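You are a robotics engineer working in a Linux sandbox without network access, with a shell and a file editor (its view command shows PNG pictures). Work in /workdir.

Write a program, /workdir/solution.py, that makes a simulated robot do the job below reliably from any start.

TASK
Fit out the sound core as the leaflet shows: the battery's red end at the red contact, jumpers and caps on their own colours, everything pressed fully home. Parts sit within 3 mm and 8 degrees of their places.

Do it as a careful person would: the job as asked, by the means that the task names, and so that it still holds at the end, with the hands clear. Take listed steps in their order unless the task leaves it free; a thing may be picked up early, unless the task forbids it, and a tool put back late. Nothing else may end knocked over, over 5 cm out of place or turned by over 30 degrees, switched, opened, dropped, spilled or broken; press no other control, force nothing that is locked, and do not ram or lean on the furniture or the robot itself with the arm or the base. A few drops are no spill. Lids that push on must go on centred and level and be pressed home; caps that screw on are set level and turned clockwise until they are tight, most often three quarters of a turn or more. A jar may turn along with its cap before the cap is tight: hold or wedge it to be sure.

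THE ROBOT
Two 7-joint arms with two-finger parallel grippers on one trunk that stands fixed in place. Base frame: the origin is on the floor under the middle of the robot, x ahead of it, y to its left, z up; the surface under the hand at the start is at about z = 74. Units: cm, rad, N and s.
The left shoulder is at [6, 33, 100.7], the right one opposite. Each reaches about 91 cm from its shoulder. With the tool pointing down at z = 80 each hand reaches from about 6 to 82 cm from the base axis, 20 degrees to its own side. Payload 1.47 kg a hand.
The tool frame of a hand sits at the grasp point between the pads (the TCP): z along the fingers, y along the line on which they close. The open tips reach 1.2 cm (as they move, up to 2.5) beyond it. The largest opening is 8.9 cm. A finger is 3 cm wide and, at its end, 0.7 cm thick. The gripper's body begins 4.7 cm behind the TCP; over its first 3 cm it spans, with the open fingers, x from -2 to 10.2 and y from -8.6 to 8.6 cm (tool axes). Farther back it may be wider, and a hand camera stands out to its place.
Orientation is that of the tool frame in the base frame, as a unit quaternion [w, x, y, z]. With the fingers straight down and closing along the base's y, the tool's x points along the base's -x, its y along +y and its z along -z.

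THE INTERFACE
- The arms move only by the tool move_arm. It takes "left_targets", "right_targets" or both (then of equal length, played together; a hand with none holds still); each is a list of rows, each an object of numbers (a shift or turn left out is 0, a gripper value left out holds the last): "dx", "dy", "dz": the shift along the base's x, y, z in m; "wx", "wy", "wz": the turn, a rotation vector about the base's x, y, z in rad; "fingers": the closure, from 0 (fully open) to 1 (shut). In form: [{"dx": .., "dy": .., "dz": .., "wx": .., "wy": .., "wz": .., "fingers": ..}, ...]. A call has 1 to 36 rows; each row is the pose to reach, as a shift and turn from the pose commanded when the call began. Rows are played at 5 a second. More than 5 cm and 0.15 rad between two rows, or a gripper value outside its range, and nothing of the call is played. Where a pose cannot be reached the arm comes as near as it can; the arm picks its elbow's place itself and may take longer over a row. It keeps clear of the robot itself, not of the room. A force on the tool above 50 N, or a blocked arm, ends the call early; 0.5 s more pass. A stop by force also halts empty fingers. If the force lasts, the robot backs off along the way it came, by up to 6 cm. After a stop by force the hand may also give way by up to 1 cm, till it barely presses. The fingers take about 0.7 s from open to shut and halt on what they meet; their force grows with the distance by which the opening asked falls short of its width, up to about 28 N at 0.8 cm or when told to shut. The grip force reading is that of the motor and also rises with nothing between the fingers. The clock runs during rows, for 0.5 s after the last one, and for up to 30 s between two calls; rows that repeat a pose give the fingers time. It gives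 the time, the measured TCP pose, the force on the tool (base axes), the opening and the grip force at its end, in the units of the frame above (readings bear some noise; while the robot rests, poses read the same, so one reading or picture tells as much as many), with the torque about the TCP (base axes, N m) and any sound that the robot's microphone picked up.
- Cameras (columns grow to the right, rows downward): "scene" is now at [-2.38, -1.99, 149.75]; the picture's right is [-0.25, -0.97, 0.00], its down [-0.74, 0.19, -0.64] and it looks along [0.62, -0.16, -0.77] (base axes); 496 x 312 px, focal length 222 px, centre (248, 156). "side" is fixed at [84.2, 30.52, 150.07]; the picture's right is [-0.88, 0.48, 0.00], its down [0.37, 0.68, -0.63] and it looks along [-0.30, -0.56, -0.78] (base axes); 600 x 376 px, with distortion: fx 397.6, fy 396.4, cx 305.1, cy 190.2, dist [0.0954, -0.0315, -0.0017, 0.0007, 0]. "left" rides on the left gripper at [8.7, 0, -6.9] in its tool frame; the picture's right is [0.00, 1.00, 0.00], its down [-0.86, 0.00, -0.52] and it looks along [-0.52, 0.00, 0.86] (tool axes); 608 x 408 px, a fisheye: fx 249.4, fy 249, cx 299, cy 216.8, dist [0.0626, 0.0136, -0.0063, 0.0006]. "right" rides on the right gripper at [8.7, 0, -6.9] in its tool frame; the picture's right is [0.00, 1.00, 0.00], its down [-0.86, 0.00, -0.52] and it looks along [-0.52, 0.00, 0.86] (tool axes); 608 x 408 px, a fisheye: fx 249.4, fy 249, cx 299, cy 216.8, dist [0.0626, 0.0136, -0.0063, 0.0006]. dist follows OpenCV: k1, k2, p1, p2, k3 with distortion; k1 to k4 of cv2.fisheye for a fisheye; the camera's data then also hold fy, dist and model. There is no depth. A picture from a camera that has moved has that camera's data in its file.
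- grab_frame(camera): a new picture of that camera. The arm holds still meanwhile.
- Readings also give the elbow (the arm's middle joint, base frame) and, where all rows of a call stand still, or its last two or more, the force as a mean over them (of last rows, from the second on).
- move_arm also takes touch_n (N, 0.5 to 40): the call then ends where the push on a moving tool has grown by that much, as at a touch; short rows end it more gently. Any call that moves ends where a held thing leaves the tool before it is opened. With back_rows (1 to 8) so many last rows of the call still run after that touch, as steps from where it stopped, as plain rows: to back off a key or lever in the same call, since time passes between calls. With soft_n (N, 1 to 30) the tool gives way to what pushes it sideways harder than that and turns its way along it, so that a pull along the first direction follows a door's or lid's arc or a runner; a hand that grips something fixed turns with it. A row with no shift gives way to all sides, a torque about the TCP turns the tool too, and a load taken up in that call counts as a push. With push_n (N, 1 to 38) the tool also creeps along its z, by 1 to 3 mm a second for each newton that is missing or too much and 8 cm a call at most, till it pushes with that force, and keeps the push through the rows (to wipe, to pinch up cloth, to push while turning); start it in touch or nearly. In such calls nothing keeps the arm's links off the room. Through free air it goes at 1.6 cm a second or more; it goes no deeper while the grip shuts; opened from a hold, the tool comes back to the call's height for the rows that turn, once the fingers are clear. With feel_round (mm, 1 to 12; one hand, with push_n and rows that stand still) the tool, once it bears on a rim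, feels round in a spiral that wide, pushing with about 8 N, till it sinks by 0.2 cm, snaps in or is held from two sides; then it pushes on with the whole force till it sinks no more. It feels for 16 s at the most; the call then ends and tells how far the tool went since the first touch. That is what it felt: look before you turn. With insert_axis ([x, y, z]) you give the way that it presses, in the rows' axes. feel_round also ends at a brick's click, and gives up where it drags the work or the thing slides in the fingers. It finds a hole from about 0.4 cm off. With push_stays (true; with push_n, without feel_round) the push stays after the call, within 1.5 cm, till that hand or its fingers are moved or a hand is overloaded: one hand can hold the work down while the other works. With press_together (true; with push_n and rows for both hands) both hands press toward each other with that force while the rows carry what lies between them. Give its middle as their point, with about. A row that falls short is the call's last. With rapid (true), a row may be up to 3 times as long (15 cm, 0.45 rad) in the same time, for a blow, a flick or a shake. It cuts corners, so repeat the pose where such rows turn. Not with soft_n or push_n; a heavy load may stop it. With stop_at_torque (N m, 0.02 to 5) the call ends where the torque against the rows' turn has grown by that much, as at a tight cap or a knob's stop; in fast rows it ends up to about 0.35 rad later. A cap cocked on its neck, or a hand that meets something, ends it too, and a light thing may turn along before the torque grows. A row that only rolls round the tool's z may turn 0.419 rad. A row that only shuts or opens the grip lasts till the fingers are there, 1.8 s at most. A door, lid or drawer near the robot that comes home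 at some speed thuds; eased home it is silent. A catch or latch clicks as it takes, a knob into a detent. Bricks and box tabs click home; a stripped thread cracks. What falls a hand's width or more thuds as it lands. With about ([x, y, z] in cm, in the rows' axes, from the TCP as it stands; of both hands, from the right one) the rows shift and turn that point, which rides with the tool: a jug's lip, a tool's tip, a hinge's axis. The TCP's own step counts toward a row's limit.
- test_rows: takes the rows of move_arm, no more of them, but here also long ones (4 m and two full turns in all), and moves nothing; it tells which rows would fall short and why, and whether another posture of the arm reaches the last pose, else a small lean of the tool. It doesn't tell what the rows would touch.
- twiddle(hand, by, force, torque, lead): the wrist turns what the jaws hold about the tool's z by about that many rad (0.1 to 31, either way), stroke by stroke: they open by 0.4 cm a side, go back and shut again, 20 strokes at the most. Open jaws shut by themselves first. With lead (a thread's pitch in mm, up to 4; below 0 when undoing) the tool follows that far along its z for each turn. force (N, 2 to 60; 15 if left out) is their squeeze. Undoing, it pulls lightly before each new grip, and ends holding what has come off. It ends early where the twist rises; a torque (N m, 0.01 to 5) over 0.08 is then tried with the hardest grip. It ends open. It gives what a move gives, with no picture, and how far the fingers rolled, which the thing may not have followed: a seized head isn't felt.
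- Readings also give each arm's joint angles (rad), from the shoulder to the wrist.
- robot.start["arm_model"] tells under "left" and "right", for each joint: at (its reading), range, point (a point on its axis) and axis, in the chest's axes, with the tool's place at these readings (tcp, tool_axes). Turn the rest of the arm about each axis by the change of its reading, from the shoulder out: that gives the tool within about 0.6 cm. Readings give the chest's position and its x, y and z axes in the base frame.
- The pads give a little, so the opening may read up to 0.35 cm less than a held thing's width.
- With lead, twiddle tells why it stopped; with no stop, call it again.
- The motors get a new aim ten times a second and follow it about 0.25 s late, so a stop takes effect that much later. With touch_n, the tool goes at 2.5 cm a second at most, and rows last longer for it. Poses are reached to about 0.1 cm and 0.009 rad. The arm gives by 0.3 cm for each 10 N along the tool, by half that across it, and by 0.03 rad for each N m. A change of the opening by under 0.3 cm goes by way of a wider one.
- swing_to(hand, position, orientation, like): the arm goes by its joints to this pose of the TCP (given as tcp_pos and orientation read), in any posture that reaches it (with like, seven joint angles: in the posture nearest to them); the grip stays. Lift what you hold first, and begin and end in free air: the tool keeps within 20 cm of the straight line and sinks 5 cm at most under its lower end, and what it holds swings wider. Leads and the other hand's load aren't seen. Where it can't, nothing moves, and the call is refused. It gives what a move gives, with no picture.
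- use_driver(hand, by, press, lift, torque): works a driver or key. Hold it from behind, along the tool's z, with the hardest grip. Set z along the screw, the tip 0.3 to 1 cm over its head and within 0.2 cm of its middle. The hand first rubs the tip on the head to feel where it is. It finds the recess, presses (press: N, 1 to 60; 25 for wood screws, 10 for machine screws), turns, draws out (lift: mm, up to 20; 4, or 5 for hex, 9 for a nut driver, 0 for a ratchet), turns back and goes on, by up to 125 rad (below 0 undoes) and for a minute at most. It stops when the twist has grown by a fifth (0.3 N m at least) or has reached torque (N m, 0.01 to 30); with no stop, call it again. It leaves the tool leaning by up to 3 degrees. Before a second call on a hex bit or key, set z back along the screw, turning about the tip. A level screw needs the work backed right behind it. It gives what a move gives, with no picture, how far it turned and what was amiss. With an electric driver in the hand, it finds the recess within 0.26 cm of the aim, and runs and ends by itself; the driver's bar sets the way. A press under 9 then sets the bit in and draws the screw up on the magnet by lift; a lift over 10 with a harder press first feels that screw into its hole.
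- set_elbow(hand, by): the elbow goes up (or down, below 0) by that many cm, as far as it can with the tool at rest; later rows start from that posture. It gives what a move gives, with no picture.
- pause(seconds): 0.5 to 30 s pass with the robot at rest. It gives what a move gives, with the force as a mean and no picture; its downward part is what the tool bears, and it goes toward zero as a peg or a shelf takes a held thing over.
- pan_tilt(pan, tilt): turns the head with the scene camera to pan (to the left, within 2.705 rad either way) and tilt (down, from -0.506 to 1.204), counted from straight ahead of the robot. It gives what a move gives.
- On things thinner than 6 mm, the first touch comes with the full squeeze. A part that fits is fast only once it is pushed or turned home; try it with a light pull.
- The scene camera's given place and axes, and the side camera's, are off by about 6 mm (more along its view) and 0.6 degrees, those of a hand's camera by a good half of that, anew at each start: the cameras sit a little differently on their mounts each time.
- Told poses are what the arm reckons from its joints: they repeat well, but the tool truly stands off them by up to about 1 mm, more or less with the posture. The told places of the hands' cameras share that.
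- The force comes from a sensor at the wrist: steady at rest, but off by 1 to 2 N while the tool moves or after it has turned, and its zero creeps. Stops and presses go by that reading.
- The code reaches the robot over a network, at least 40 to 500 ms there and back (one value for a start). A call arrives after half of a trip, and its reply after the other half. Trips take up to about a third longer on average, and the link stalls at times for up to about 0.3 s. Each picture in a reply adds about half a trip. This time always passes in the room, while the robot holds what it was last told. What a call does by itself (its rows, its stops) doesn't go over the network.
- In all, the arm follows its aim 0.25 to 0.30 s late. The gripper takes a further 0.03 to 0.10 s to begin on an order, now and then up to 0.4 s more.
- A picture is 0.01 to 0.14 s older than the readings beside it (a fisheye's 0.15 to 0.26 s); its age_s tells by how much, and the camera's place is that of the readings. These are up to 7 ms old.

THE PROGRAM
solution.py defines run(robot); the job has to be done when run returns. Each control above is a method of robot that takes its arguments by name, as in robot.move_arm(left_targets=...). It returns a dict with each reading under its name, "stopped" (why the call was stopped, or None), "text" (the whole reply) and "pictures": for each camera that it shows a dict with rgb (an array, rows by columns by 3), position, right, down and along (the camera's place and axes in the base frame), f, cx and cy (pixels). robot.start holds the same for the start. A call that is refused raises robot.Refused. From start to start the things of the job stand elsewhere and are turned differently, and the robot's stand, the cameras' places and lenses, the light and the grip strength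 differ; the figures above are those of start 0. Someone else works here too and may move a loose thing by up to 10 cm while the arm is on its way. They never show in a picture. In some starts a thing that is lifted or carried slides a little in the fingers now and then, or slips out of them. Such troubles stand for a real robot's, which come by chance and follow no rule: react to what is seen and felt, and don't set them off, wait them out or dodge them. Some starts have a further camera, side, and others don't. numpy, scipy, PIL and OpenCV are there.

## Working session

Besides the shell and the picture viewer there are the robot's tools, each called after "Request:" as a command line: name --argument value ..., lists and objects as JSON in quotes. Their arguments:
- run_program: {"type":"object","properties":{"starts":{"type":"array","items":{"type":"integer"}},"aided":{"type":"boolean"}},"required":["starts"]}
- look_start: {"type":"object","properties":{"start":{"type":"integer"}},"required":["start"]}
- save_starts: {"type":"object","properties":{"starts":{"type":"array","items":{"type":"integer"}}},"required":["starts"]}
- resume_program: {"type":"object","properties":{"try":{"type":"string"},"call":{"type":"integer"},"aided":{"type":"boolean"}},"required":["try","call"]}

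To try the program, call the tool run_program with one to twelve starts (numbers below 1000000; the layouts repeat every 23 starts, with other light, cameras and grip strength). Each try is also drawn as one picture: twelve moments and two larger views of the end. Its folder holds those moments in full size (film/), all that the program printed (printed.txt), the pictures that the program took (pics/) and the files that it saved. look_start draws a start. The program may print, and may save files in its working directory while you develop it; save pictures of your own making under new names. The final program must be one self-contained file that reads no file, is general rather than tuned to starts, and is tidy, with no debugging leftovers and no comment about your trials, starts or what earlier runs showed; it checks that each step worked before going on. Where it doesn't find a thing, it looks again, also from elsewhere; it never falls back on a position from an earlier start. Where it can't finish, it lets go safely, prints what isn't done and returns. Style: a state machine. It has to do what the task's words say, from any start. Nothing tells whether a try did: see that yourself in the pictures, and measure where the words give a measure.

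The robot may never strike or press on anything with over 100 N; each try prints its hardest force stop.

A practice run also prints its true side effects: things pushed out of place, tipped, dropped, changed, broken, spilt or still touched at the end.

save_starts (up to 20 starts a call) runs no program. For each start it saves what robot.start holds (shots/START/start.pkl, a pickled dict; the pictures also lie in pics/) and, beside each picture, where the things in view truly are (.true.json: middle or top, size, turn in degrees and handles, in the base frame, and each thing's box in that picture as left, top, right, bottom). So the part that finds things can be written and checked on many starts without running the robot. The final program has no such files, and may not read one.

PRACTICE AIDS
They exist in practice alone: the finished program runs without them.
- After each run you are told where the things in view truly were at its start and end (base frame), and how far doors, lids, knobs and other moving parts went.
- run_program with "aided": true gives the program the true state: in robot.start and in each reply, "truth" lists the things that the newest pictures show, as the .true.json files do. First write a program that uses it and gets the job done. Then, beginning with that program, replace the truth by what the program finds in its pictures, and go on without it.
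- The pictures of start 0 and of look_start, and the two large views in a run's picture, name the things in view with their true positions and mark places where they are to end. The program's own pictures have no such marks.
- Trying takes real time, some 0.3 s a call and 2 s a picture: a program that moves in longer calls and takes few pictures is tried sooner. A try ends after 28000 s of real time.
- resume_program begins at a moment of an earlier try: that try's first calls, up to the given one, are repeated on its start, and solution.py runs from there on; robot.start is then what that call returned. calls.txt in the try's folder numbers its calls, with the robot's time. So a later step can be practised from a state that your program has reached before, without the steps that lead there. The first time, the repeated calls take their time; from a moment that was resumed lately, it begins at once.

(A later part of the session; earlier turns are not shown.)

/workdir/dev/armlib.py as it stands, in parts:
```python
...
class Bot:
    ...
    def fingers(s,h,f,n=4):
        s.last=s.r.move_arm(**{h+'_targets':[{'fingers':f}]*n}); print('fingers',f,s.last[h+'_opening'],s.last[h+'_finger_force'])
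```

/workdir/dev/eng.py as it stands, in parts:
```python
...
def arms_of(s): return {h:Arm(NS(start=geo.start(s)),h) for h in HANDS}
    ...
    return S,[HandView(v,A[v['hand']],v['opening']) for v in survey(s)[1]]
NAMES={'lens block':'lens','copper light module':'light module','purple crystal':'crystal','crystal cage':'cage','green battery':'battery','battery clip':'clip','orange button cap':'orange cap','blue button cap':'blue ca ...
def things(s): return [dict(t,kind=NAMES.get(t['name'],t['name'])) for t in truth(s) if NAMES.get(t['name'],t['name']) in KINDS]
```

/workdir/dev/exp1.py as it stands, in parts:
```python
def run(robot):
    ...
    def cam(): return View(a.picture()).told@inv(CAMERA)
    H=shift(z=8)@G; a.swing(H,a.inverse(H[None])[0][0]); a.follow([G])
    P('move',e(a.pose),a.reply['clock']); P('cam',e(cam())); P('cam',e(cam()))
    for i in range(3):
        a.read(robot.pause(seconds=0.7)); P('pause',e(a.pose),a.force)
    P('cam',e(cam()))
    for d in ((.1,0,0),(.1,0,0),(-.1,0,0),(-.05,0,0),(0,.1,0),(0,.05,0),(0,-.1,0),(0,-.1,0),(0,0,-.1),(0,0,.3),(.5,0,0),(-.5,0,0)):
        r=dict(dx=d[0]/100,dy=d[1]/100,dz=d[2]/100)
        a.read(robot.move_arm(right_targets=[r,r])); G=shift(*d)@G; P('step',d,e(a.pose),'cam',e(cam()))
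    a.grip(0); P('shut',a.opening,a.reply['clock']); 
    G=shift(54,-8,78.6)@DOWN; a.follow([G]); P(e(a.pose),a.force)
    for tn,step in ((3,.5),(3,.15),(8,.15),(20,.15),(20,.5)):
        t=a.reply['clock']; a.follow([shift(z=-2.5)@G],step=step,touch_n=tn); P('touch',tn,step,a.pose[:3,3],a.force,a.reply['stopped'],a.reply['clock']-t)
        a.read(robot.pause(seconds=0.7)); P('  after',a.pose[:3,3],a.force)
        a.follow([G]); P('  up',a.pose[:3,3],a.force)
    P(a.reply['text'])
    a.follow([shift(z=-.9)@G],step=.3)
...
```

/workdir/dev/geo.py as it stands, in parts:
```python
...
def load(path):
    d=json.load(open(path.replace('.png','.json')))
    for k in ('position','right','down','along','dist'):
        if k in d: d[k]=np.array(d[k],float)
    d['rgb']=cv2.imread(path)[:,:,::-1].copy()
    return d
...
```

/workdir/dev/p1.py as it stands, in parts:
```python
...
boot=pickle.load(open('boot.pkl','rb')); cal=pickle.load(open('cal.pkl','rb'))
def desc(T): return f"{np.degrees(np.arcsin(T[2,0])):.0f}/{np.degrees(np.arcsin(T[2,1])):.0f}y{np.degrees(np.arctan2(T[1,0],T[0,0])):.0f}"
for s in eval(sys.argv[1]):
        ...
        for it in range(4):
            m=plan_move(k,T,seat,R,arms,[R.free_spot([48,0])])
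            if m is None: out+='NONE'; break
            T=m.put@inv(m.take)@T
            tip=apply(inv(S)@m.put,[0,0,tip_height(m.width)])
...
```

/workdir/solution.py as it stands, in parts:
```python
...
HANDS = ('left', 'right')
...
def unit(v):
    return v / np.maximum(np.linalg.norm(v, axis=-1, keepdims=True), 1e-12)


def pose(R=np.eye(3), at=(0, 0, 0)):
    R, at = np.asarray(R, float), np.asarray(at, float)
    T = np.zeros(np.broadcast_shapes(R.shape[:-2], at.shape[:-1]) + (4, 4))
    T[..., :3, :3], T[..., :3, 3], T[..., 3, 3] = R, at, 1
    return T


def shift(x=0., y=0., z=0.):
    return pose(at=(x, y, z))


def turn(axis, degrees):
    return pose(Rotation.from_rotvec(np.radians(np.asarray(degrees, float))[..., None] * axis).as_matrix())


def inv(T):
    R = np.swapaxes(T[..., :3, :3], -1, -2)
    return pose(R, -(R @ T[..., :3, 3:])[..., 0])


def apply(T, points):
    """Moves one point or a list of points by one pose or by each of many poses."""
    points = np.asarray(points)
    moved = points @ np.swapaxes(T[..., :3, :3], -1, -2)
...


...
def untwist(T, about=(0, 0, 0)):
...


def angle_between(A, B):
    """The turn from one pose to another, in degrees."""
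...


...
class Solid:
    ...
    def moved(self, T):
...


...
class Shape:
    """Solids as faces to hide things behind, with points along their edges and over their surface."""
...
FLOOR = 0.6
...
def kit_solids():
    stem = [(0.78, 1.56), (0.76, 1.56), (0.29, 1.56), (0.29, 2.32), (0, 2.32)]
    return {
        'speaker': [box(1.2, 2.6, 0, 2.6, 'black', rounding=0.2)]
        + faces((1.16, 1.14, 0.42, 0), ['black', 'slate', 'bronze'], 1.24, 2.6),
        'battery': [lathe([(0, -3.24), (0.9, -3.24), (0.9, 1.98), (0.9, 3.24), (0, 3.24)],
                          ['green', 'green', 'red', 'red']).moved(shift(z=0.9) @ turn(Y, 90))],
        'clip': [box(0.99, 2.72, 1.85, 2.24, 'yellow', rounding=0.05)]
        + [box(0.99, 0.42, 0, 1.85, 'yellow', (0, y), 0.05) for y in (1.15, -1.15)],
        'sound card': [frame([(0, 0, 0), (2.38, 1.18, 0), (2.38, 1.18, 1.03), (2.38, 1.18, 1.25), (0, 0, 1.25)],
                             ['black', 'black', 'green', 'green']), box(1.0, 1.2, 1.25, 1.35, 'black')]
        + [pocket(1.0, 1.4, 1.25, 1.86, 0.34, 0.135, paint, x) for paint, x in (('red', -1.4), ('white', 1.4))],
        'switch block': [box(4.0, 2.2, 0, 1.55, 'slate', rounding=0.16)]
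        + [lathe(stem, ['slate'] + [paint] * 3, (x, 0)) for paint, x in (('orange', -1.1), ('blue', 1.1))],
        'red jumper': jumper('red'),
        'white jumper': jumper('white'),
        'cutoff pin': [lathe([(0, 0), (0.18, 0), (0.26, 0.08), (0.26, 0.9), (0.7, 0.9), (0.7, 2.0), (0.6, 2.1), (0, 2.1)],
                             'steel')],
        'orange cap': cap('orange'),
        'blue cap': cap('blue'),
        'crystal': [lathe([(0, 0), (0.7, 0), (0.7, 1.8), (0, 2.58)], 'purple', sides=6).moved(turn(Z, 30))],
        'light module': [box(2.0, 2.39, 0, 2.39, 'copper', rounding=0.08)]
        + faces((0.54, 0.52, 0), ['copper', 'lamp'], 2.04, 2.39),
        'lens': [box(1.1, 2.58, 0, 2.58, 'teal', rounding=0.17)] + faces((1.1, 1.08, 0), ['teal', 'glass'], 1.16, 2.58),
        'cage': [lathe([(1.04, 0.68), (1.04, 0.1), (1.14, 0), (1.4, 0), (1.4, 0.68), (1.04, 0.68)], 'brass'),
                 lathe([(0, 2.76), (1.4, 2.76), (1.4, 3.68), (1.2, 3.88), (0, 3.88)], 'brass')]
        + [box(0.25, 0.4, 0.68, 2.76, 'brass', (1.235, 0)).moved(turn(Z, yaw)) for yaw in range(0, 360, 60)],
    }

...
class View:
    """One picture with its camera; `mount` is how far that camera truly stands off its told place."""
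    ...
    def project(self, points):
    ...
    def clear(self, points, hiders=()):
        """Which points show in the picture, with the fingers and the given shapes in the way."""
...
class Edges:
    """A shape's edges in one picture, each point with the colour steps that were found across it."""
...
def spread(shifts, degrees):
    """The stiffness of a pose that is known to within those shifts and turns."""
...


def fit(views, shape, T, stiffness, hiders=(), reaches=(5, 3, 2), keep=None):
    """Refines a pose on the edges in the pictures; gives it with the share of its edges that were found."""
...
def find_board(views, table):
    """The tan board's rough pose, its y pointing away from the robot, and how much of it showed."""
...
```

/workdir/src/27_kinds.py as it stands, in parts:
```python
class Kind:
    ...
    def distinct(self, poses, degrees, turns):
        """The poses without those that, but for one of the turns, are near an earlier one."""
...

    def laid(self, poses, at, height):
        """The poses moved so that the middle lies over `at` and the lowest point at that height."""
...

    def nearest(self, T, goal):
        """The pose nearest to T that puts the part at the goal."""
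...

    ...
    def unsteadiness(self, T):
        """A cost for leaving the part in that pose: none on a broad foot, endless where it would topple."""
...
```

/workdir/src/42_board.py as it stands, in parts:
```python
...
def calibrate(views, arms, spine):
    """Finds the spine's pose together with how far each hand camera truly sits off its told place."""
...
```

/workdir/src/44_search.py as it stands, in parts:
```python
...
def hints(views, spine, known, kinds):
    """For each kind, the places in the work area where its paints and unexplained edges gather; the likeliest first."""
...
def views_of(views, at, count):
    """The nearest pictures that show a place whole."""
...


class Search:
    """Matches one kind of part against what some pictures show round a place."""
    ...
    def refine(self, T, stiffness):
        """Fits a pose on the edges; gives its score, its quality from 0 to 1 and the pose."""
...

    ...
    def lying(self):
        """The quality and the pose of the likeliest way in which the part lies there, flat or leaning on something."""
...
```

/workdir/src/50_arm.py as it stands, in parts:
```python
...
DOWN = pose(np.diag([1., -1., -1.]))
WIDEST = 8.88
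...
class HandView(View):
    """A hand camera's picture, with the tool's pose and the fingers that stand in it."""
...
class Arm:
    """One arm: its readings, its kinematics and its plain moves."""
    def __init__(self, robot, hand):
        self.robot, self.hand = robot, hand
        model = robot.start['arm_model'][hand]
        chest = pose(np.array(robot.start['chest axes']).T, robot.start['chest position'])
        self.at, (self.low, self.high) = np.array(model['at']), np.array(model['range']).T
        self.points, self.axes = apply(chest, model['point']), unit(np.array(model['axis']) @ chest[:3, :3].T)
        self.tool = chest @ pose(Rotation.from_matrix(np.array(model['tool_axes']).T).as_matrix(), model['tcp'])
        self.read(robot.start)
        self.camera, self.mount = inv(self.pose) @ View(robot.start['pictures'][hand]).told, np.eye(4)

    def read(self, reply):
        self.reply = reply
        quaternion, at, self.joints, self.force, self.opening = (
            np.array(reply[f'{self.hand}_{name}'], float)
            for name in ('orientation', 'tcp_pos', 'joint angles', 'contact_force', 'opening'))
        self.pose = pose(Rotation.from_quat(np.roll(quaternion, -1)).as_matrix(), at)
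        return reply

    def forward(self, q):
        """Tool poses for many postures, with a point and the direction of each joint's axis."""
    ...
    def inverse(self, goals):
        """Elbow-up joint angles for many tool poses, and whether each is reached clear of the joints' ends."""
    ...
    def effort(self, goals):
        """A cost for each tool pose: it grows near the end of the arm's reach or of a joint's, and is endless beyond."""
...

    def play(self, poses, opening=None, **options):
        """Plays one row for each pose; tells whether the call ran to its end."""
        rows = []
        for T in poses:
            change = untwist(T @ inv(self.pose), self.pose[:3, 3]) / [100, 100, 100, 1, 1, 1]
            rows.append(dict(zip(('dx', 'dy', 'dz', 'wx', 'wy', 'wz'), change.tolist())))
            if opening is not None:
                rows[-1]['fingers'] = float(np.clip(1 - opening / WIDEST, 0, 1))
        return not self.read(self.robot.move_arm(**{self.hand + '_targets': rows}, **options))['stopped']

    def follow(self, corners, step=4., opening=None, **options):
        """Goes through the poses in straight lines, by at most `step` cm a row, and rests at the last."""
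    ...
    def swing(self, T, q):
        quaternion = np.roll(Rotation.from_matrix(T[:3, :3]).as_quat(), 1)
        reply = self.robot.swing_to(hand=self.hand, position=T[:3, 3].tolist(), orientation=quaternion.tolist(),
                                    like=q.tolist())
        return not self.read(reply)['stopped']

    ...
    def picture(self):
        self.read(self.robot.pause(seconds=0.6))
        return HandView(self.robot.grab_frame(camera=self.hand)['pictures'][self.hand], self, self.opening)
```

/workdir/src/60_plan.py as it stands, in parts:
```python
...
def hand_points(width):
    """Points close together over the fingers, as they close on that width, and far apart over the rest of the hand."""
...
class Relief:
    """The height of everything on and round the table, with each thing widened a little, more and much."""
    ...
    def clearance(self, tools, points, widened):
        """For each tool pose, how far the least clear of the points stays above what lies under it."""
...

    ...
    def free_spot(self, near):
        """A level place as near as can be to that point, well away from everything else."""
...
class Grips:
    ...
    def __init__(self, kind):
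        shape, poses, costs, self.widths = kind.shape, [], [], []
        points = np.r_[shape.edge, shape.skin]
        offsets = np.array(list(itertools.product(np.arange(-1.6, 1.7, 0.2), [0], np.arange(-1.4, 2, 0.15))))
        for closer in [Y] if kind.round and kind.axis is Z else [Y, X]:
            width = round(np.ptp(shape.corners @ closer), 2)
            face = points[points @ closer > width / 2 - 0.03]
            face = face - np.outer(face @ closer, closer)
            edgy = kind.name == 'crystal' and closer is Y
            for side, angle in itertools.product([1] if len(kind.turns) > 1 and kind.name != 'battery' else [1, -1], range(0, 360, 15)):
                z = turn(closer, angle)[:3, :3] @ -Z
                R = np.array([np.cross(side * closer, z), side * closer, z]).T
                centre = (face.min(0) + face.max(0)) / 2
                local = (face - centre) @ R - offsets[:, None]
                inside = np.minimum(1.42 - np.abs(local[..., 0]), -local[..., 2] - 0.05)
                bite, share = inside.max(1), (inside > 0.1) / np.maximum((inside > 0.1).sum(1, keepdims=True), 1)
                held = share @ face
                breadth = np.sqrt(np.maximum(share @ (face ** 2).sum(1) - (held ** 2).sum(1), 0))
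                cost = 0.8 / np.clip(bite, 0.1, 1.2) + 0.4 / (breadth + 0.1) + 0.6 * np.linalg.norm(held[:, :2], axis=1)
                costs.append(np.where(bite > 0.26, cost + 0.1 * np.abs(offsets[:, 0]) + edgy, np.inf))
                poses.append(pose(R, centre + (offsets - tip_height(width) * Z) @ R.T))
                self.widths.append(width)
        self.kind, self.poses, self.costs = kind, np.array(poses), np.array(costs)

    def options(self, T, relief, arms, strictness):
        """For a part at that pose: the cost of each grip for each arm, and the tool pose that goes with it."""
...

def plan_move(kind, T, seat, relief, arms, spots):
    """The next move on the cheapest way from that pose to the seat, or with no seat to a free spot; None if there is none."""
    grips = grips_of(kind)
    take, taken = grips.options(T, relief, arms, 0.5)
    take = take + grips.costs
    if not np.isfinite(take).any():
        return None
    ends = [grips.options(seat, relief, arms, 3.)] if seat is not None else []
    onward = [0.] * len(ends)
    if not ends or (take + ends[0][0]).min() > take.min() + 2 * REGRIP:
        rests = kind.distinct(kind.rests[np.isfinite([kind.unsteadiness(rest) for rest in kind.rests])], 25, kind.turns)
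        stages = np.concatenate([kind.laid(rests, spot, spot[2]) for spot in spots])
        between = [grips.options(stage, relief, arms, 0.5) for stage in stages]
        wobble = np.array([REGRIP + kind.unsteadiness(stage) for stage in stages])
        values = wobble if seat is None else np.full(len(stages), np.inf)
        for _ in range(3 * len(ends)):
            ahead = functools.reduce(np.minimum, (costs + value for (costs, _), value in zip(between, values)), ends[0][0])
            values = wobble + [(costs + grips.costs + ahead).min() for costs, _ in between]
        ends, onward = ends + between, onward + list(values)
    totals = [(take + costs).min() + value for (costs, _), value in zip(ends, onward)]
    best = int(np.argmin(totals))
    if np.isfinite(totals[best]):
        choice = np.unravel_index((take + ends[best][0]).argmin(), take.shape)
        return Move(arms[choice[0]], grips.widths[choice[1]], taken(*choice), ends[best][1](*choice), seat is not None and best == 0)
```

```bash
cd /workdir/dev && cat > p2.py <<'E'
from eng import *
boot=pickle.load(open('boot.pkl','rb')); cal=pickle.load(open('cal.pkl','rb'))
s=8; S=cal[s][0]; arms=list(arms_of(s).values()); R=Relief(S,[(SPINE,S)]); spot=R.free_spot([48,0]); print(spot, S[2,3])
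for n in ('blue cap','cutoff pin'):
  k=KINDS[n]; g=grips_of(k)
  rests = k.distinct(k.rests[np.isfinite([k.unsteadiness(r) for r in k.rests])], 25, k.turns)
  for T in k.laid(rests,spot,spot[2]):
    c,f=g.options(T,R,arms,.5); t=(c+g.costs).min((0,2))
    print(n,T[:3,2].round(2),[(a*15,round(v,1)) for a,v in enumerate(t) if np.isfinite(v)])
E
python p2.py | sed 's/np.float64//g'
```

```text
[52.318 -0.197 75.063] 75.07164967397537
blue cap [0. 0. 1.] [(0, (2.6)), (15, (3.3)), (30, (4.0)), (45, (4.8)), (60, (5.7)), (330, (4.3)), (345, (3.4))]
blue cap [ 0.  0. -1.] [(150, (3.8)), (165, (3.0)), (180, (2.3)), (195, (2.9)), (210, (3.6)), (225, (4.3)), (240, (5.2))]
blue cap [0. 1. 0.] [(60, (4.3)), (75, (3.2)), (90, (2.4)), (105, (3.1)), (120, (4.1)), (135, (4.9)), (150, (6.0)), (240, (4.3)), (255, (3.2)), (270, (2.4)), (285, (3.1)), (300, (4.1)), (315, (4.9)), (330, (6.0))]
blue cap [-0.5   0.87  0.  ] [(60, (4.3)), (75, (3.2)), (90, (2.4)), (105, (3.2)), (120, (4.1)), (135, (4.9)), (240, (4.4)), (255, (3.2)), (270, (2.3)), (285, (3.1)), (300, (4.1)), (315, (4.9)), (330, (5.8))]
blue cap [-0.87  0.5   0.  ] [(60, (4.3)), (75, (3.3)), (90, (2.4)), (105, (3.2)), (120, (4.1)), (135, (4.9)), (240, (4.7)), (255, (3.2)), (270, (2.3)), (285, (3.1)), (300, (4.0)), (315, (4.8)), (330, (5.7))]
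blue cap [-1.  0.  0.] [(60, (4.3)), (75, (3.3)), (90, (2.6)), (105, (3.6)), (120, (4.6)), (240, (4.3)), (255, (3.2)), (270, (2.3)), (285, (3.1)), (300, (4.1)), (315, (4.9))]
blue cap [-0.87 -0.5   0.  ] [(60, (4.3)), (75, (3.3)), (90, (2.4)), (105, (3.2)), (120, (4.1)), (135, (4.9)), (150, (8.4)), (240, (4.3)), (255, (3.2)), (270, (2.3)), (285, (3.1)), (300, (4.0)), (315, (4.8)), (330, (5.7))]
blue cap [-0.5  -0.87  0.  ] [(60, (4.3)), (75, (3.2)), (90, (2.4)), (105, (3.1)), (120, (4.1)), (135, (4.9)), (150, (5.7)), (240, (4.3)), (255, (3.2)), (270, (2.3)), (285, (3.1)), (300, (4.1)), (315, (4.9)), (330, (5.8))]
blue cap [-0. -1.  0.] [(60, (4.3)), (75, (3.2)), (90, (2.4)), (105, (3.1)), (120, (4.1)), (135, (4.9)), (150, (6.0)), (240, (4.3)), (255, (3.2)), (270, (2.4)), (285, (3.1)), (300, (4.1)), (315, (4.9)), (330, (6.0))]
blue cap [ 0.5  -0.87  0.  ] [(60, (4.9)), (75, (3.2)), (90, (2.3)), (105, (3.1)), (120, (4.1)), (135, (4.9)), (150, (5.7)), (240, (4.3)), (255, (3.2)), (270, (2.4)), (285, (3.2)), (300, (4.1)), (315, (4.9))]
blue cap [ 0.87 -0.5   0.  ] [(60, (4.6)), (75, (3.2)), (90, (2.3)), (105, (3.1)), (120, (4.0)), (135, (4.8)), (150, (5.7)), (240, (4.3)), (255, (3.3)), (270, (2.4)), (285, (3.2)), (300, (4.1)), (315, (4.9))]
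blue cap [ 1. -0.  0.] [(60, (4.3)), (75, (3.2)), (90, (2.3)), (105, (3.1)), (120, (4.1)), (135, (4.9)), (240, (4.3)), (255, (3.3)), (270, (2.6)), (285, (3.6)), (300, (4.6))]
blue cap [0.87 0.5  0.  ] [(60, (4.3)), (75, (3.2)), (90, (2.3)), (105, (3.1)), (120, (4.0)), (135, (4.8)), (150, (5.7)), (240, (4.3)), (255, (3.3)), (270, (2.4)), (285, (3.2)), (300, (4.1)), (315, (4.9)), (330, (8.4))]
blue cap [0.5  0.87 0.  ] [(60, (4.3)), (75, (3.2)), (90, (2.3)), (105, (3.1)), (120, (4.1)), (135, (4.9)), (150, (5.7)), (240, (4.3)), (255, (3.2)), (270, (2.4)), (285, (3.2)), (300, (4.1)), (315, (4.9)), (330, (5.8))]
cutoff pin [0. 0. 1.] [(0, (1.5)), (15, (1.6)), (30, (2.2)), (45, (2.8)), (60, (3.7)), (330, (2.4)), (345, (1.8))]
cutoff pin [ 0.  0. -1.] [(150, (3.7)), (165, (3.0)), (180, (2.3)), (195, (2.8)), (210, (3.5)), (225, (4.2)), (240, (5.1))]
cutoff pin [0. 1. 0.] [(60, (4.4)), (75, (3.4)), (90, (2.6)), (105, (3.3)), (120, (4.2)), (135, (5.2)), (150, (6.1)), (240, (4.4)), (255, (3.4)), (270, (2.6)), (285, (3.3)), (300, (4.2)), (315, (5.2)), (330, (6.2))]
cutoff pin [-0.5   0.87  0.  ] [(60, (4.4)), (75, (3.4)), (90, (2.6)), (105, (3.3)), (120, (4.2)), (135, (5.2)), (240, (5.7)), (255, (3.4)), (270, (2.5)), (285, (3.3)), (300, (4.2)), (315, (5.2)), (330, (5.9))]
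cutoff pin [-0.87  0.5   0.  ] [(60, (4.4)), (75, (3.5)), (90, (2.6)), (105, (3.4)), (120, (4.2)), (135, (5.2)), (240, (4.7)), (255, (3.4)), (270, (2.5)), (285, (3.3)), (300, (4.2)), (315, (5.1)), (330, (5.9))]
cutoff pin [-1.  0.  0.] [(60, (4.4)), (75, (3.5)), (90, (2.8)), (105, (3.8)), (120, (4.8)), (240, (4.4)), (255, (3.4)), (270, (2.6)), (285, (3.3)), (300, (4.2)), (315, (5.2))]
cutoff pin [-0.87 -0.5   0.  ] [(60, (4.4)), (75, (3.5)), (90, (2.6)), (105, (3.4)), (120, (4.2)), (135, (5.2)), (240, (4.4)), (255, (3.4)), (270, (2.5)), (285, (3.3)), (300, (4.1)), (315, (5.1)), (330, (5.9))]
cutoff pin [-0.5  -0.87  0.  ] [(60, (4.4)), (75, (3.4)), (90, (2.6)), (105, (3.3)), (120, (4.2)), (135, (5.2)), (150, (5.9)), (240, (4.4)), (255, (3.4)), (270, (2.5)), (285, (3.3)), (300, (4.2)), (315, (5.2)), (330, (5.9))]
cutoff pin [-0. -1.  0.] [(60, (4.4)), (75, (3.4)), (90, (2.6)), (105, (3.3)), (120, (4.2)), (135, (5.2)), (150, (6.1)), (240, (4.4)), (255, (3.4)), (270, (2.6)), (285, (3.3)), (300, (4.2)), (315, (5.2)), (330, (6.2))]
cutoff pin [ 0.5  -0.87  0.  ] [(60, (4.5)), (75, (3.4)), (90, (2.5)), (105, (3.3)), (120, (4.2)), (135, (5.2)), (150, (5.9)), (240, (4.4)), (255, (3.5)), (270, (2.6)), (285, (3.3)), (300, (4.2)), (315, (5.2))]
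cutoff pin [ 0.87 -0.5   0.  ] [(60, (4.6)), (75, (3.4)), (90, (2.5)), (105, (3.3)), (120, (4.2)), (135, (5.1)), (150, (5.9)), (240, (4.4)), (255, (3.5)), (270, (2.6)), (285, (3.4)), (300, (4.2)), (315, (5.2))]
cutoff pin [ 1. -0.  0.] [(60, (4.4)), (75, (3.4)), (90, (2.6)), (105, (3.3)), (120, (4.2)), (135, (5.2)), (240, (4.4)), (255, (3.5)), (270, (2.8)), (285, (3.8)), (300, (4.7))]
cutoff pin [0.87 0.5  0.  ] [(60, (4.4)), (75, (3.4)), (90, (2.5)), (105, (3.3)), (120, (4.2)), (135, (5.1)), (150, (5.9)), (240, (4.4)), (255, (3.5)), (270, (2.6)), (285, (3.4)), (300, (4.2)), (315, (5.2))]
cutoff pin [0.5  0.87 0.  ] [(60, (4.4)), (75, (3.4)), (90, (2.5)), (105, (3.3)), (120, (4.2)), (135, (5.2)), (150, (5.9)), (240, (4.4)), (255, (3.5)), (270, (2.6)), (285, (3.3)), (300, (4.2)), (315, (5.2)), (330, (5.9))]
```

```bash
cd /workdir && python - <<'E'
p='src/60_plan.py'; s=open(p).read()
s=s.replace("""            for side, angle in itertools.product([1] if len(kind.turns) > 1 and kind.name != 'battery' else [1, -1], range(0, 360, 15)):
""","""            sides = [1] if len(kind.turns) > 1 and kind.name != 'battery' else [1, -1]
            for side, angle in itertools.product(sides, range(0, 360, 360 if kind.round and closer is kind.axis else 15)):
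""")
s=s.replace("""def plan_move(kind, T, seat, relief, arms, spots):
    \"\"\"The next move on the cheapest way from that pose to the seat, or with no seat to a free spot; None if there is none.\"\"\"
""","""def plan_move(kind, T, seat, relief, arms, spots):
    \"\"\"The next move on the cheapest way from that pose to the seat, or with no seat to one of the spots; None if there is none.\"\"\"
""")
open(p,'w').write(s)
E
cd dev && sed -i 's/m=plan_move(k,T,seat,R,arms,\[R.free_spot(\[48,0\])\])/sp=R.free_spot([48,0]); m=plan_move(k,T,seat,R,arms,[sp]) or plan_move(k,T,seat,R,arms,[sp,sp+.6*Z])/; s/T=m.put@inv(m.take)@T/T=m.put@inv(m.take)@T; T=k.laid(T,apply(T,k.shape.middle),sp[2])/' p1.py && export OMP_NUM_THREADS=1 OPENBLAS_NUM_THREADS=1 && (python p1.py "[8]" > o1.txt 2>&1 & python p1.py "[19,16]" > o2.txt 2>&1; wait); cat o1.txt o2.txt
```

```text
8
   31s
   blue ca:l w1.5 60/0y-59>-30/-0y30 | r w1.5 60/0y30>-30/0y-45 x0.6 z2.21
19
   46s
   red jum:l w1.2 30/0y-28>30/0y60 | l w1.2 60/0y-120>-30/-0y180 x0.0 z2.84
   cutoff :l w1.4 59/-1y-123>-30/-0y-90 | l w1.4 60/-0y-90>-30/0y15 | r w1.4 15/0y30>15/0y-90 x0.6 z2.38
   lens:r w1.16 18/1y5>15/0y30 | r w2.58 -0/0y120>0/0y-90 x0.6 z1.94
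16
   34s
   battery:l w6.48 0/1y-0>0/0y-60 | l w1.8 30/-0y30>30/-0y-90 x0.8 z1.68
   lens:r w2.58 0/1y24>0/0y30 | r w2.58 60/-0y30>-30/0y-90 x1.1 z1.82
   cage:r w2.8 -31/0y-142>60/0y30 | l w2.8 0/0y-42>-0/0y-75 x-0.0 z2.95
```

```bash
cd /workdir && python - <<'E'
p='src/50_arm.py'; s=open(p).read()
s=s.replace("""        self.read(robot.start)
        self.camera,""","""        self.offset = np.eye(4)  # from the tool's told pose to the pose that goes with the last picture
        self.read(robot.start)
        self.camera,""")
s=s.replace("""        self.pose = pose(Rotation.from_quat(np.roll(quaternion, -1)).as_matrix(), at)
""","""        self.told = pose(Rotation.from_quat(np.roll(quaternion, -1)).as_matrix(), at)
        self.pose = self.told @ self.offset
""")
s=s.replace("change = untwist(T @ inv(self.pose), self.pose[:3, 3]) /","change = untwist(T @ inv(self.pose), self.told[:3, 3]) /")
s=s.replace("""        return HandView(self.robot.grab_frame(camera=self.hand)['pictures'][self.hand], self, self.opening)
""","""        view = HandView(self.robot.grab_frame(camera=self.hand)['pictures'][self.hand], self, self.opening)
        self.offset, self.pose = inv(self.told) @ view.tool, view.tool
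        return view
""")
open(p,'w').write(s)
E
cat > src/70_bench.py <<'E'
# The order in which parts are looked for: those that are easy to tell first, so that they are not taken for the others.
SEARCHES = (('battery', 'sound card', 'switch block', 'light module', 'cage', 'lens', 'crystal', 'clip'),
            ('speaker', 'red jumper', 'orange cap', 'blue cap'), ('white jumper', 'cutoff pin'))
TABLE = 74.
CRUISE = 5.3  # nothing stands higher than this over the board
PARKED = {'left': shift(30, 40, 102) @ DOWN, 'right': shift(30, -36, 102) @ DOWN}
FOUND, SURE = 0.3, 0.47


class Mishap(Exception):
    """A step did not go as it should."""


class Part:
    """One part: its seat on the spine, and where it is now if that is known."""

    def __init__(self, name, x, height, depth):
        self.kind, self.seat, self.depth = KINDS[name], shift(x, 0, FLOOR + height), depth
        self.pose, self.last_seen, self.fitted, self.picks = None, None, False, 0

    @property
    def middle(self):
        return apply(self.pose, self.kind.shape.middle)

    def lose(self):
        if self.pose is not None:
            self.last_seen, self.pose = self.middle, None


class Bench:
    """What is known of the things on the table, and the ways to move over them and to look at them."""

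    def __init__(self, robot):
        self.arms, self.parts = [Arm(robot, hand) for hand in HANDS], [Part(*step) for step in STEPS]
        self.arm, self.spine, self.assembly, self.room = None, None, SPINE, None
        self.views, self.load = [], np.empty((0, 3))

    def loose(self, but=None):
        return [part for part in self.parts if part.pose is not None and not part.fitted and part is not but]

    def things(self, but=None):
        return [(self.assembly, self.spine), (FITTINGS, self.spine)] + [(part.kind.shape, part.pose) for part in self.loose(but)]

    def mark_fitted(self, part, fitted):
        part.fitted = fitted
        solids = [solid.moved(other.seat) for other in self.parts if other.fitted for solid in other.kind.shape.solids]
        self.assembly = Shape(SPINE.solids + solids, 0.15, 0.25)

    def raised(self, tools, openings):
        """The tool poses, lifted till the hand and its load are above all parts and clear of the leaflet."""
        hands = [hand_points(round(2 * float(opening)) / 2) for opening in openings]
        points = np.concatenate([self.load] + [np.r_[fingers[::7], body] for fingers, body in hands])
        lift = np.maximum(self.spine[2, 3] + CRUISE - apply(tools, points)[..., 2].min(-1), 1 - self.room.clearance(tools, points, 2))
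        return pose(at=lift.clip(0, 20)[..., None] * Z) @ tools

    def travel(self, arm, goal, opening=None):
        """Takes a hand up, across and to the goal or as near above it as is safe; the other hand gets out of the way."""
        if self.arm not in (None, arm):
            self.park()
        self.arm, openings = arm, [arm.opening, opening or arm.opening]
        start, goal = self.raised(np.array([arm.pose, goal]), openings)
        (q,), _ = arm.inverse(goal[None])
        share = np.linspace(0, 1, 12)[1:-1, None]
        way = arm.forward(arm.joints + share * (q - arm.joints))[0]
        way[:, :3, 3] = start[:3, 3] + share * (goal - start)[:3, 3]
        rise = [start] * bool(start[2, 3] > arm.pose[2, 3] + 0.3)
        went = arm.follow(rise, 1.5) if rise and opening else True
        went = went and arm.follow([*rise, *self.raised(way, openings), goal], opening=opening)
        if went and (not arm.is_at(goal) or np.abs(arm.joints - q).max() > 0.6):
            high = shift(z=6) @ goal
            went = arm.follow([shift(z=6) @ arm.pose]) and arm.swing(high, q) and arm.follow([goal])
        if not (went and arm.is_at(goal)):
            raise Mishap(f'the {arm.hand} hand did not get to its goal')

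    def park(self):
        if self.arm:
            self.travel(self.arm, PARKED[self.arm.hand], WIDEST)
            self.arm = None

    def aim(self, arm, eye, target, yaws):
        """The cost and the tool pose of the best way to have an arm's camera at or over `eye`, looking at the target."""
        turns = np.array([turn(Z, yaw) @ turn(Y, -tilt) @ DOWN for yaw in yaws for tilt in (40, 25, 10, 0, -10)])
        tools = self.raised(pose(turns[:, :3, :3], eye - turns[:, :3, :3] @ arm.camera[:3, 3]), [WIDEST])
        eyes = apply(tools, arm.camera[:3, 3])
        aside = np.arccos(np.einsum('ni,ni->n', tools[:, :3, :3] @ unit(Z - 0.3 * X), unit(target - eyes)).clip(-1, 1))
        costs = arm.effort(tools) + (aside / 0.4) ** 2 + 0.4 * (eyes - eye)[:, 2] + angle_between(tools, arm.pose) / 150
        return costs.min() + 0.7 * (arm is not self.arm), tools[costs.argmin()]

    def look(self, eye, target, arms=None, yaws=range(-120, 121, 30)):
        """Takes a picture of the target from about that place, if an arm gets there."""
        cost, tool, arm = min(((*self.aim(arm, eye, target, yaws), arm) for arm in arms or self.arms), key=lambda way: way[0])
        if np.isfinite(cost):
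            self.travel(arm, tool, WIDEST)
            self.views.append(arm.picture())

    def look_round(self, at, height, angles):
        """New pictures of a place from several sides."""
        count = len(self.views)
        for angle in angles:
            self.look(np.r_[at[:2], self.spine[2, 3] + height] + turn(Z, angle)[:3, 0] * height / 2, at)
        return self.views[count:]

    def tour(self):
        """New pictures of the whole work area."""
        self.views = []
        for arm, side in zip(self.arms, (-1, 1)):
            for x, y in ((7, -14), (21, -14), (34, -13), (34, 6), (21, 7), (7, 7)):
                self.look(*apply(self.spine, [(side * x, y, 21), (side * x, 0.8 * y - 1, 0)]), [arm], range(-90, 91, 30))
        return self.views[:]

    def locate(self, views, close=(), ruled_out=()):
        """Looks in the pictures for each part whose place is not known."""
        for names in SEARCHES:
            parts = [part for name in names for part in self.parts if part.kind.name == name and part.pose is None]
            places = hints(views, self.spine, self.things(), {part.kind for part in parts}) if parts and views else {}
            for part in parts:
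                taken = [other.middle for other in self.loose()] + [at for kind, at in ruled_out if kind is part.kind]
                best = FOUND
                for at in places.get(part.kind, ()):
                    chosen = views_of([*views, *close], at, 4)
                    if chosen and best < SURE and all(np.linalg.norm((at - other)[:2]) > 1.2 for other in taken):
                        reach = 0.7 + 0.25 * part.kind.shape.radius
                        quality, T = Search(part.kind, at, reach, chosen, self.spine, self.things(part)).lying()
                        if quality > best:
                            best, part.pose = quality, T
E
python - <<'E'
p='/workdir/src/50_arm.py'; s=open(p).read()
s=s.replace("""    def play(self, poses""","""    def is_at(self, T):
        return np.linalg.norm((T - self.pose)[:3, 3]) < 0.6 and angle_between(T, self.pose) < 3

    def play(self, poses""")
open(p,'w').write(s)
E
cat > src/80_job.py <<'E'


class Job(Bench):
    """The state machine: each state is a method that does one thing, checks it and returns the next state."""

    def __init__(self, robot):
        super().__init__(robot)
        self.robot, self.part, self.move, self.held = robot, None, None, None
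        self.ruled_out, self.searches = [], 0

    def survey(self):
        """Finds the board, calibrates the hand cameras on it and finds the parts."""
        self.spine, _ = find_board([View(self.robot.start['pictures'][name]) for name in ('scene', *HANDS)], TABLE)
        self.room = Relief(self.spine, [])
        for arm in self.arms:
            arm.swing(PARKED[arm.hand], arm.inverse(PARKED[arm.hand][None])[0][0])
        wide = self.tour()
        for arm, side in zip(self.arms[::-1], (-1, 1)):
            at = apply(self.spine, [np.clip(apply(inv(self.spine), [60, 10 * side, 0])[0], -8, 8), 0, 1])
            for yaw in (-110, -35, 35, 110):
                self.look(at + 13.5 * Z + 7 * turn(Z, yaw)[:3, 0], at, [arm], [yaw - 15, yaw, yaw + 15])
        self.spine, agreement = calibrate(self.views, self.arms, self.spine)
        self.room = Relief(self.spine, [])
        self.locate(wide, self.views[len(wide):])
        return self.choose

    def choose(self):
        """Takes up the first step of the leaflet that is not done."""
        self.part = next((part for part in self.parts if not part.fitted), None)
        if self.part is None:
            return self.finish
        return self.search if self.part.pose is None else self.inspect

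    def search(self):
        """Looks for a part whose place is not known: first round where it was last seen, then everywhere."""
        part = self.part
        self.searches += 1
        if self.searches > 5:
            return self.finish
        if part.last_seen is not None and self.searches % 2:
            views = self.look_round(part.last_seen, 20, (90, 180, 270))
        else:
            views = self.tour()
        self.locate(views, ruled_out=self.ruled_out)
        return self.choose

    def inspect(self):
        """Looks at the part from close by, to learn just how it lies."""
        part = self.part
        self.views = []
        views = self.look_round(part.middle, 13.5, (105, 255))
        quality, T = Search(part.kind, part.middle, 0.9, views, self.spine, self.things(part)).lying()
        if quality < FOUND:
            part.lose()
            return self.search
        part.pose, self.searches = T, 0
        return self.plan

    def plan(self):
        """Chooses the arm and the grip, and whether the part must be set down on the way."""
        part, relief = self.part, Relief(self.spine, self.things(self.part))
        spot = relief.free_spot((48, 0))
        for spots in ([spot], [spot, spot + 0.6 * Z]):
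            self.move = plan_move(part.kind, part.pose, self.spine @ part.seat, relief, self.arms, spots)
            if self.move:
                return self.pick
        return self.finish

    def pick(self):
        part, (arm, width, take, _, _) = self.part, self.move
        part.picks += 1
        if part.picks > 5:
            return self.finish
        grip = inv(part.pose) @ take
        back = pose(at=(part.kind.shape.radius + 0.6) * unit(Z - take[2, 1] * take[:3, 1]))
        self.travel(arm, back @ take, WIDEST)
        self.views.append(arm.picture())
        search = Search(part.kind, part.middle, 0.6, self.views[-1:], self.spine, self.things(part))
        _, quality, T = search.refine(part.pose, spread((0.2, 0.2, 0.02), 1))
        if quality < FOUND:
            return self.inspect
        part.pose, take = T, T @ grip
        arm.grip(width + PLAY)
        if not arm.follow([back @ take, take], 0.6, touch_n=5) and np.linalg.norm((arm.pose - take)[:3, 3]) > 0.2:
            raise Mishap(f'the fingers met something on their way to the {part.kind.name}')
        arm.grip(0)
        if not -0.5 < arm.opening - width < 0.15:
            raise Mishap(f'the fingers did not close on the {part.kind.name}')
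        self.held = inv(grip)
        self.load, self.views = apply(self.held, part.kind.shape.corners), []
        return self.carry

    def carry(self):
        self.travel(self.move.arm, self.move.put)
        self.feel_hold(0.9, 30)
        return self.align if self.move.seats else self.set_down

    def feel_hold(self, reach, degrees):
        """Takes a picture and learns from it how the part lies between the fingers."""
        kind, view = self.part.kind, self.arm.picture()
        T, axes = view.tool @ self.held, np.kron(np.eye(2), view.tool[:3, :3])
        search = Search(kind, apply(T, kind.shape.middle), reach, [view], self.spine, self.things(self.part))
        score, quality, T = search.refine(T, axes @ spread((0.1, 0.1, 0.05), (0.5, 2, 0.5)) @ axes.T)
        self.held = inv(view.tool) @ T
        return view

    def see_seat(self, view):
        """The part's seat as that picture shows it."""
        at = apply(self.spine @ self.part.seat, np.zeros(3))
        spine, agreement = fit([view], self.assembly, self.spine, spread((0.3, 0.3, 0.1), (0.2, 0.2, 0.3)),
                               [(self.part.kind.shape, view.tool @ self.held)], keep=lambda points: np.linalg.norm(points - at, axis=1) < 8)
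        return spine @ self.part.seat

    def seated_tool(self, seat):
        """The tool pose that has the held part in the seat."""
        return self.part.kind.nearest(self.arm.pose @ self.held, seat) @ inv(self.held)

    def set_down(self):
        arm, part, (_, width, take, put, _) = self.arm, self.part, self.move
        goal = part.kind.nearest(arm.pose @ self.held, put @ inv(take) @ part.pose) @ inv(self.held)
        arm.follow([shift(z=1.2) @ goal], 1.5)
        arm.follow([shift(z=-0.1) @ goal], 0.3, touch_n=4)
        self.let_go()
        return self.choose

    def let_go(self):
        arm = self.arm
        self.part.pose, self.held, self.load = arm.pose @ self.held, None, np.empty((0, 3))
        arm.grip(self.move.width + PLAY)

    def align(self):
        arm, part = self.arm, self.part
        self.home = self.seated_tool(self.spine @ part.seat)
        arm.follow([shift(z=part.depth + 1.5) @ self.home], 1.5)
        for _ in range(2):
            self.home = self.seated_tool(self.see_seat(self.feel_hold(0.3, 5)))
            arm.follow([shift(z=part.depth + 0.3) @ self.home], 0.5, touch_n=4)
        return self.insert

    def insert(self):
        arm = self.arm
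        arm.follow([shift(z=-0.2) @ self.home], 0.2, touch_n=5)
        for force in (8, 16, 24):
            arm.play([arm.pose] * 8, push_n=force, insert_axis=[0, 0, -1])
        self.let_go()
        return self.check

    def check(self):
        part = self.part
        self.views = []
        views = self.look_round(part.middle, 14, (120, 240))
        self.mark_fitted(part, True)
        return self.choose

    def recover(self):
        if self.held is not None:
            self.let_go()
        self.arm.grip(self.move.width + PLAY)
        return self.choose

    def finish(self):
        self.park()
        for part in self.parts:
            if not part.fitted:
                print(f'Not done: the {part.kind.name} is not fitted.')

    def run(self, state):
        while state:
            try:
                state = state()
            except Mishap as mishap:
                print(f'Trying again: {mishap}.')
                state = self.recover


def run(robot):
    job = Job(robot)
    job.run(job.survey)
E
cat > dev/hook.py <<'E'


# ======== dev hook
import pickle,time,os,sys,traceback,glob,copy
_LOG=open('log.txt','w'); _t0=time.time()
np.set_printoptions(precision=2,suppress=True,linewidth=200)
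def log(*a): print(*a,file=_LOG,flush=True)
_NAMES={'lens block':'lens','copper light module':'light module','purple crystal':'crystal','crystal cage':'cage','green battery':'battery','battery clip':'clip','orange button cap':'orange cap','blue button cap':'blue cap'}
class Spy:
    def __init__(s,r): s.r=r; s.start=r.start; s.n=0; s.job=None; s.pics=0
    def __getattr__(s,name):
        f=getattr(s.r,name)
        def g(**k):
            s.n+=1
            try: r=f(**k)
            except Exception as e: log('   REFUSED',name,e); raise
            j=s.job; a=j.arm
            if name=='grab_frame':
                s.last=r
                P=dict(r['pictures'][k['camera']]); pickle.dump(P,open(f'p{s.n}.pkl','wb')) if DUMP else None
                return r
            o={x:y for x,y in k.items() if not x.endswith('targets') and x not in('position','orientation','like')}
            snd=[l for l in r['text'].split('\n') if 'sound' in l.lower() or 'heard' in l.lower() or 'micro' in l.lower()]
            rows=k.get('left_targets') or k.get('right_targets') or []
            grip=len(rows)==2 and 'fingers' in rows[0] and abs(rows[0]['dx'])<1e-9
            if a and (name=='move_arm' and (o or grip) or r['stopped'] or snd or name=='swing_to'):
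                h=a.hand; a.read(r); rel=''
                if getattr(j,'home',None) is not None and j.state in('align','insert','press','feel','push','release','ram'): rel='rel '+str((inv(j.spine)[:3,:3]@(a.pose-j.home)[:3,3]))+' %.1fd'%angle_between(a.pose,j.home)
                log(f'   #{s.n} {name[:5]}',o,'F',np.array(r[h+'_contact_force']).round(1),'o',r[h+'_opening'],rel,('STOP '+str(r['stopped'])[:70]) if r['stopped'] else '',*snd)
            if TEXT and 'push_n' in k: log(r['text'])
            return r
        return g
DUMP=False; TEXT=False
def _ov(view,items,centre,half,n=240):
    c=view.project(np.asarray(centre,float)); k=half*249/np.linalg.norm(centre-view.eye); s=n/(2*k)
    A=np.array([[s,0,n/2-s*c[0]],[0,s,n/2-s*c[1]]])
    im=cv2.warpAffine(view.rgb,A,(n,n),flags=cv2.INTER_CUBIC); im=(255*(np.clip(im,0,255)/255)**.8).astype(np.uint8)
    for i,(shape,T) in enumerate(items):
        e=Edges(view,shape,T,2,items[:i]+items[i+1:]); a=e.agreement()
        for p,g in zip(e.pixels@A[:,:2].T+A[:,2],a): cv2.circle(im,(int(p[0]*16),int(p[1]*16)),9,(0,255,0) if g>.4 else (255,0,255),-1,cv2.LINE_AA,4)
    return im
def snap(job,tag,views,items,centre,half):
    im=np.hstack([_ov(v,items,centre,half) for v in views]); cv2.putText(im,f'{job.robot.n} {tag}',(3,12),0,.4,(255,255,0))
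    cv2.imwrite(f'ov{job.robot.n:04d}_{tag}.jpg',im[:,:,::-1])
def tw(T,about=(0,0,0)): d=untwist(T,about); return f'{d[:3]} {np.degrees(d[3:]).round(1)}'
def desc(T): return f"{np.degrees(np.arcsin(T[2,0])):.0f}/{np.degrees(np.arcsin(T[2,1])):.0f}y{np.degrees(np.arctan2(T[1,0],T[0,0])):.0f}"
def wrap(cls,name,after):
    f=getattr(cls,name)
    def g(self,*a,**k):
        r=f(self,*a,**k); after(self,r,*a); return r
    g.__name__=name; setattr(cls,name,g)
_Q=[]
wrap(Search,'lying',lambda s,r:_Q.append(round(r[0],2)))
_R=[None]
wrap(Search,'refine',lambda s,r,*a:_R.__setitem__(0,r))
def _fh(j,view,*a):
    k=j.part.kind; T=view.tool@j.held; nominal=inv(j.move.take)@j.planned
    log(f'   #{j.robot.n} hold q{_R[0][1]:.2f}',tw(j.held@inv(nominal),apply(nominal,k.shape.middle)))
    snap(j,'hold',[view],[(k.shape,T)],apply(T,k.shape.middle),k.shape.radius+1)
wrap(Job,'feel_hold',_fh)
def _ss(j,seat,view):
    k=j.part.kind; T=view.tool@j.held; G=k.nearest(T,seat)
    log('   seat',tw(inv(j.spine@j.part.seat)@seat),'part-seat',tw(inv(seat)@T@inv(G)@seat))
    snap(j,'seat',[view],[(k.shape,T),(j.assembly,seat@inv(j.part.seat))],seat[:3,3]+Z,k.shape.radius+2)
wrap(Job,'see_seat',_ss)
def _after(j,name):
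    p=j.part
    if name in('survey','search'): log('   q',_Q,'missing',[q.kind.name for q in j.parts if q.pose is None])
    if name=='inspect':
        log('   q',_Q, *(() if p.pose is None else (apply(inv(j.spine),p.middle),desc(p.pose))))
        if p.pose is not None and j.views: snap(j,'insp',j.views[-2:],[(p.kind.shape,p.pose)],p.middle,p.kind.shape.radius+1.5)
    if name=='plan' and j.move: m=j.move; j.planned=p.pose; log('   ',m.arm.hand,m.width,desc(m.take),'>',desc(m.put),m.seats)
    if name=='pick' and _R[0]: log('   hover q%.2f'%_R[0][1],tw(_R[0][2]@inv(j.planned),apply(j.planned,p.kind.shape.middle)))
    if name=='check':
        snap(j,'check',j.views[-2:],[(p.kind.shape,j.spine@p.seat)],(j.spine@p.seat)[:3,3]+Z,p.kind.shape.radius+1.5)
        for t in j.robot.last.get('truth',[]):
            c=apply(inv(j.spine),np.array(t['centre']))-apply(p.seat,p.kind.shape.middle)
            if _NAMES.get(t['name'],t['name'])==p.kind.name and np.linalg.norm(c)<3: log('   TRUE',c,t.get('yaw'),t.get('tilt'))
    _Q.clear()
def _save(j):
    d=dict(spine=j.spine,parts=[{k:v for k,v in vars(p).items() if k!='kind'} for p in j.parts],arms=[(a.mount,a.camera,a.offset) for a in j.arms],arm=j.arm and j.arms.index(j.arm),
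           clock=max(a.reply['clock'] for a in j.arms),tcp=[a.told[:3,3] for a in j.arms])
    pickle.dump(d,open(f'state{j.robot.n:04d}.pkl','wb'))
def _load(j,d):
    j.spine=d['spine']; j.room=Relief(j.spine,[]); j.arm=None if d['arm'] is None else j.arms[d['arm']]
    for p,v in zip(j.parts,d['parts']): p.pose,p.fitted,p.last_seen=v['pose'],v['fitted'],v['last_seen']
    for a,v in zip(j.arms,d['arms']): a.mount,a.camera,a.offset=v; a.read(j.robot.start)
    j.mark_fitted(j.parts[0],j.parts[0].fitted)
RESUME=None; STOP=None
def run(robot):
    spy=Spy(robot)
    if RESUME:
        d=pickle.loads(RESUME); spy.start=dict(robot.start); spy.start['arm_model']=d['arm_model']
        spy.start['pictures']={h:dict(rgb=np.zeros((4,4,3)),f=1,cx=0,cy=0,right=X,down=Y,along=Z,position=X) for h in HANDS}
    j=spy.job=Job(spy); j.state=''
    first=j.survey
    if RESUME: _load(j,d); first=j.choose; spy.n=d['n']
    def traced(state):
        def g():
            j.state=name=state.__name__
            if name=='choose':
                _save(j)
                if STOP and sum(p.fitted for p in j.parts)>=STOP: return None
            else: log(f'{name} [{j.part.kind.name if j.part else ""}] #{spy.n} t={max(a.reply["clock"] for a in j.arms):.0f} real={time.time()-_t0:.0f}')
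            try: nxt=state()
            except Mishap as m: log('   MISHAP',m); raise
            _after(j,name)
            return nxt and (nxt if getattr(nxt,'traced',0) else traced(nxt))
        g.traced=1; g.__name__=state.__name__
        return g
    j.recover=traced(j.recover)
    try: j.run(traced(first))
    except Exception: log(traceback.format_exc()); print(traceback.format_exc()[-600:])
    log('END',spy.n,f'real={time.time()-_t0:.0f} cpu={time.process_time():.0f}')
E
cat > dev/build.py <<'E'
import sys,glob,pickle
src=''.join(open(f).read() for f in sorted(glob.glob('/workdir/src/*.py')))
if sys.argv[1:2]!=['final']:
    src+=open('/workdir/dev/hook.py').read()
    for a in sys.argv[1:]:
        if a.startswith('resume='):
            run,n=a[7:].split(':'); d=pickle.load(open(f'/workdir/runs/{run}/state{int(n):04d}.pkl','rb')); d['n']=int(n)
            d['arm_model']=pickle.load(open('/workdir/shots/%d/start.pkl'%(int(run.split('start')[1])%23),'rb'))['arm_model']
            src+=f'RESUME={pickle.dumps(d)!r}\n'
        elif a.endswith('.py'): src+=open(a).read()
        else: src+=a+'\n'
open('/workdir/solution.py','w').write(src); compile(src,'s','exec')
E
python dev/build.py STOP=2 TEXT=True
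```

```text
(no output)
```

Request:
run_program --starts '[2]' --aided true

```text
start 2: the program ran to its end; ended at 344 s after 161 calls; force stops 0; side effects: none; picture: runs/011_start2/film.png
truly, at the start (base frame, cm): speaker middle [57.0, 23.3, 76.4], turned 4.0 degrees; lens block middle [66.5, -40.4, 75.3], turned 82.0 degrees; copper light module middle [65.6, -4.6, 76.3], turned -141.0 degrees; purple crystal middle [50.3, -6.3, 76.4], turned 176.0 degrees; crystal cage middle [56.9, -30.5, 77.0], turned 148.0 degrees; green battery middle [50.1, 14.9, 76.0], turned 82.0 degrees; battery clip middle [45.2, 5.0, 75.1], turned 49.0 degrees; battery clip middle [67.5, 23.7, 76.2], turned -14.0 degrees; sound card middle [52.6, -23.3, 76.0], turned -178.0 degrees; red jumper middle [69.4, 5.1, 76.1], turned 117.0 degrees; white jumper middle [74.7, 0.8, 75.0], turned -176.0 degrees; cutoff pin middle [61.8, 20.8, 76.1], turned -70.0 degrees; switch block middle [73.7, 11.0, 75.9], turned -60.0 degrees; orange button cap middle [66.1, -24.5, 75.7], turned 58.0 degrees; blue button cap middle [64.1, -30.0, 75.7], turned -51.0 degrees; core spine middle [60.8, -5.2, 76.2], turned -90.0 degrees
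truly, at the end (base frame, cm): speaker middle [61.0, 8.5, 77.0], turned -90.0 degrees; lens block middle [66.5, -40.4, 75.3], turned 82.0 degrees; copper light module middle [65.6, -4.6, 76.3], turned -141.0 degrees; purple crystal middle [50.3, -6.3, 76.4], turned 176.0 degrees; crystal cage middle [56.9, -30.5, 77.0], turned 148.0 degrees; green battery middle [61.0, 3.9, 76.6], turned -90.0 degrees; battery clip middle [45.2, 5.0, 75.1], turned 49.0 degrees; battery clip middle [67.5, 23.7, 76.2], turned -14.0 degrees; sound card middle [52.6, -23.3, 76.0], turned -178.0 degrees; red jumper middle [69.4, 5.0, 76.1], turned 117.0 degrees; white jumper middle [74.7, 0.8, 75.0], turned -176.0 degrees; cutoff pin middle [61.8, 20.8, 76.1], turned -70.0 degrees; switch block middle [73.7, 10.9, 75.9], turned -60.0 degrees; orange button cap middle [66.1, -24.5, 75.7], turned 58.0 degrees; blue button cap middle [64.1, -30.0, 75.7], turned -51.0 degrees; core spine middle [60.9, -5.3, 76.2], turned -91.0 degrees
```

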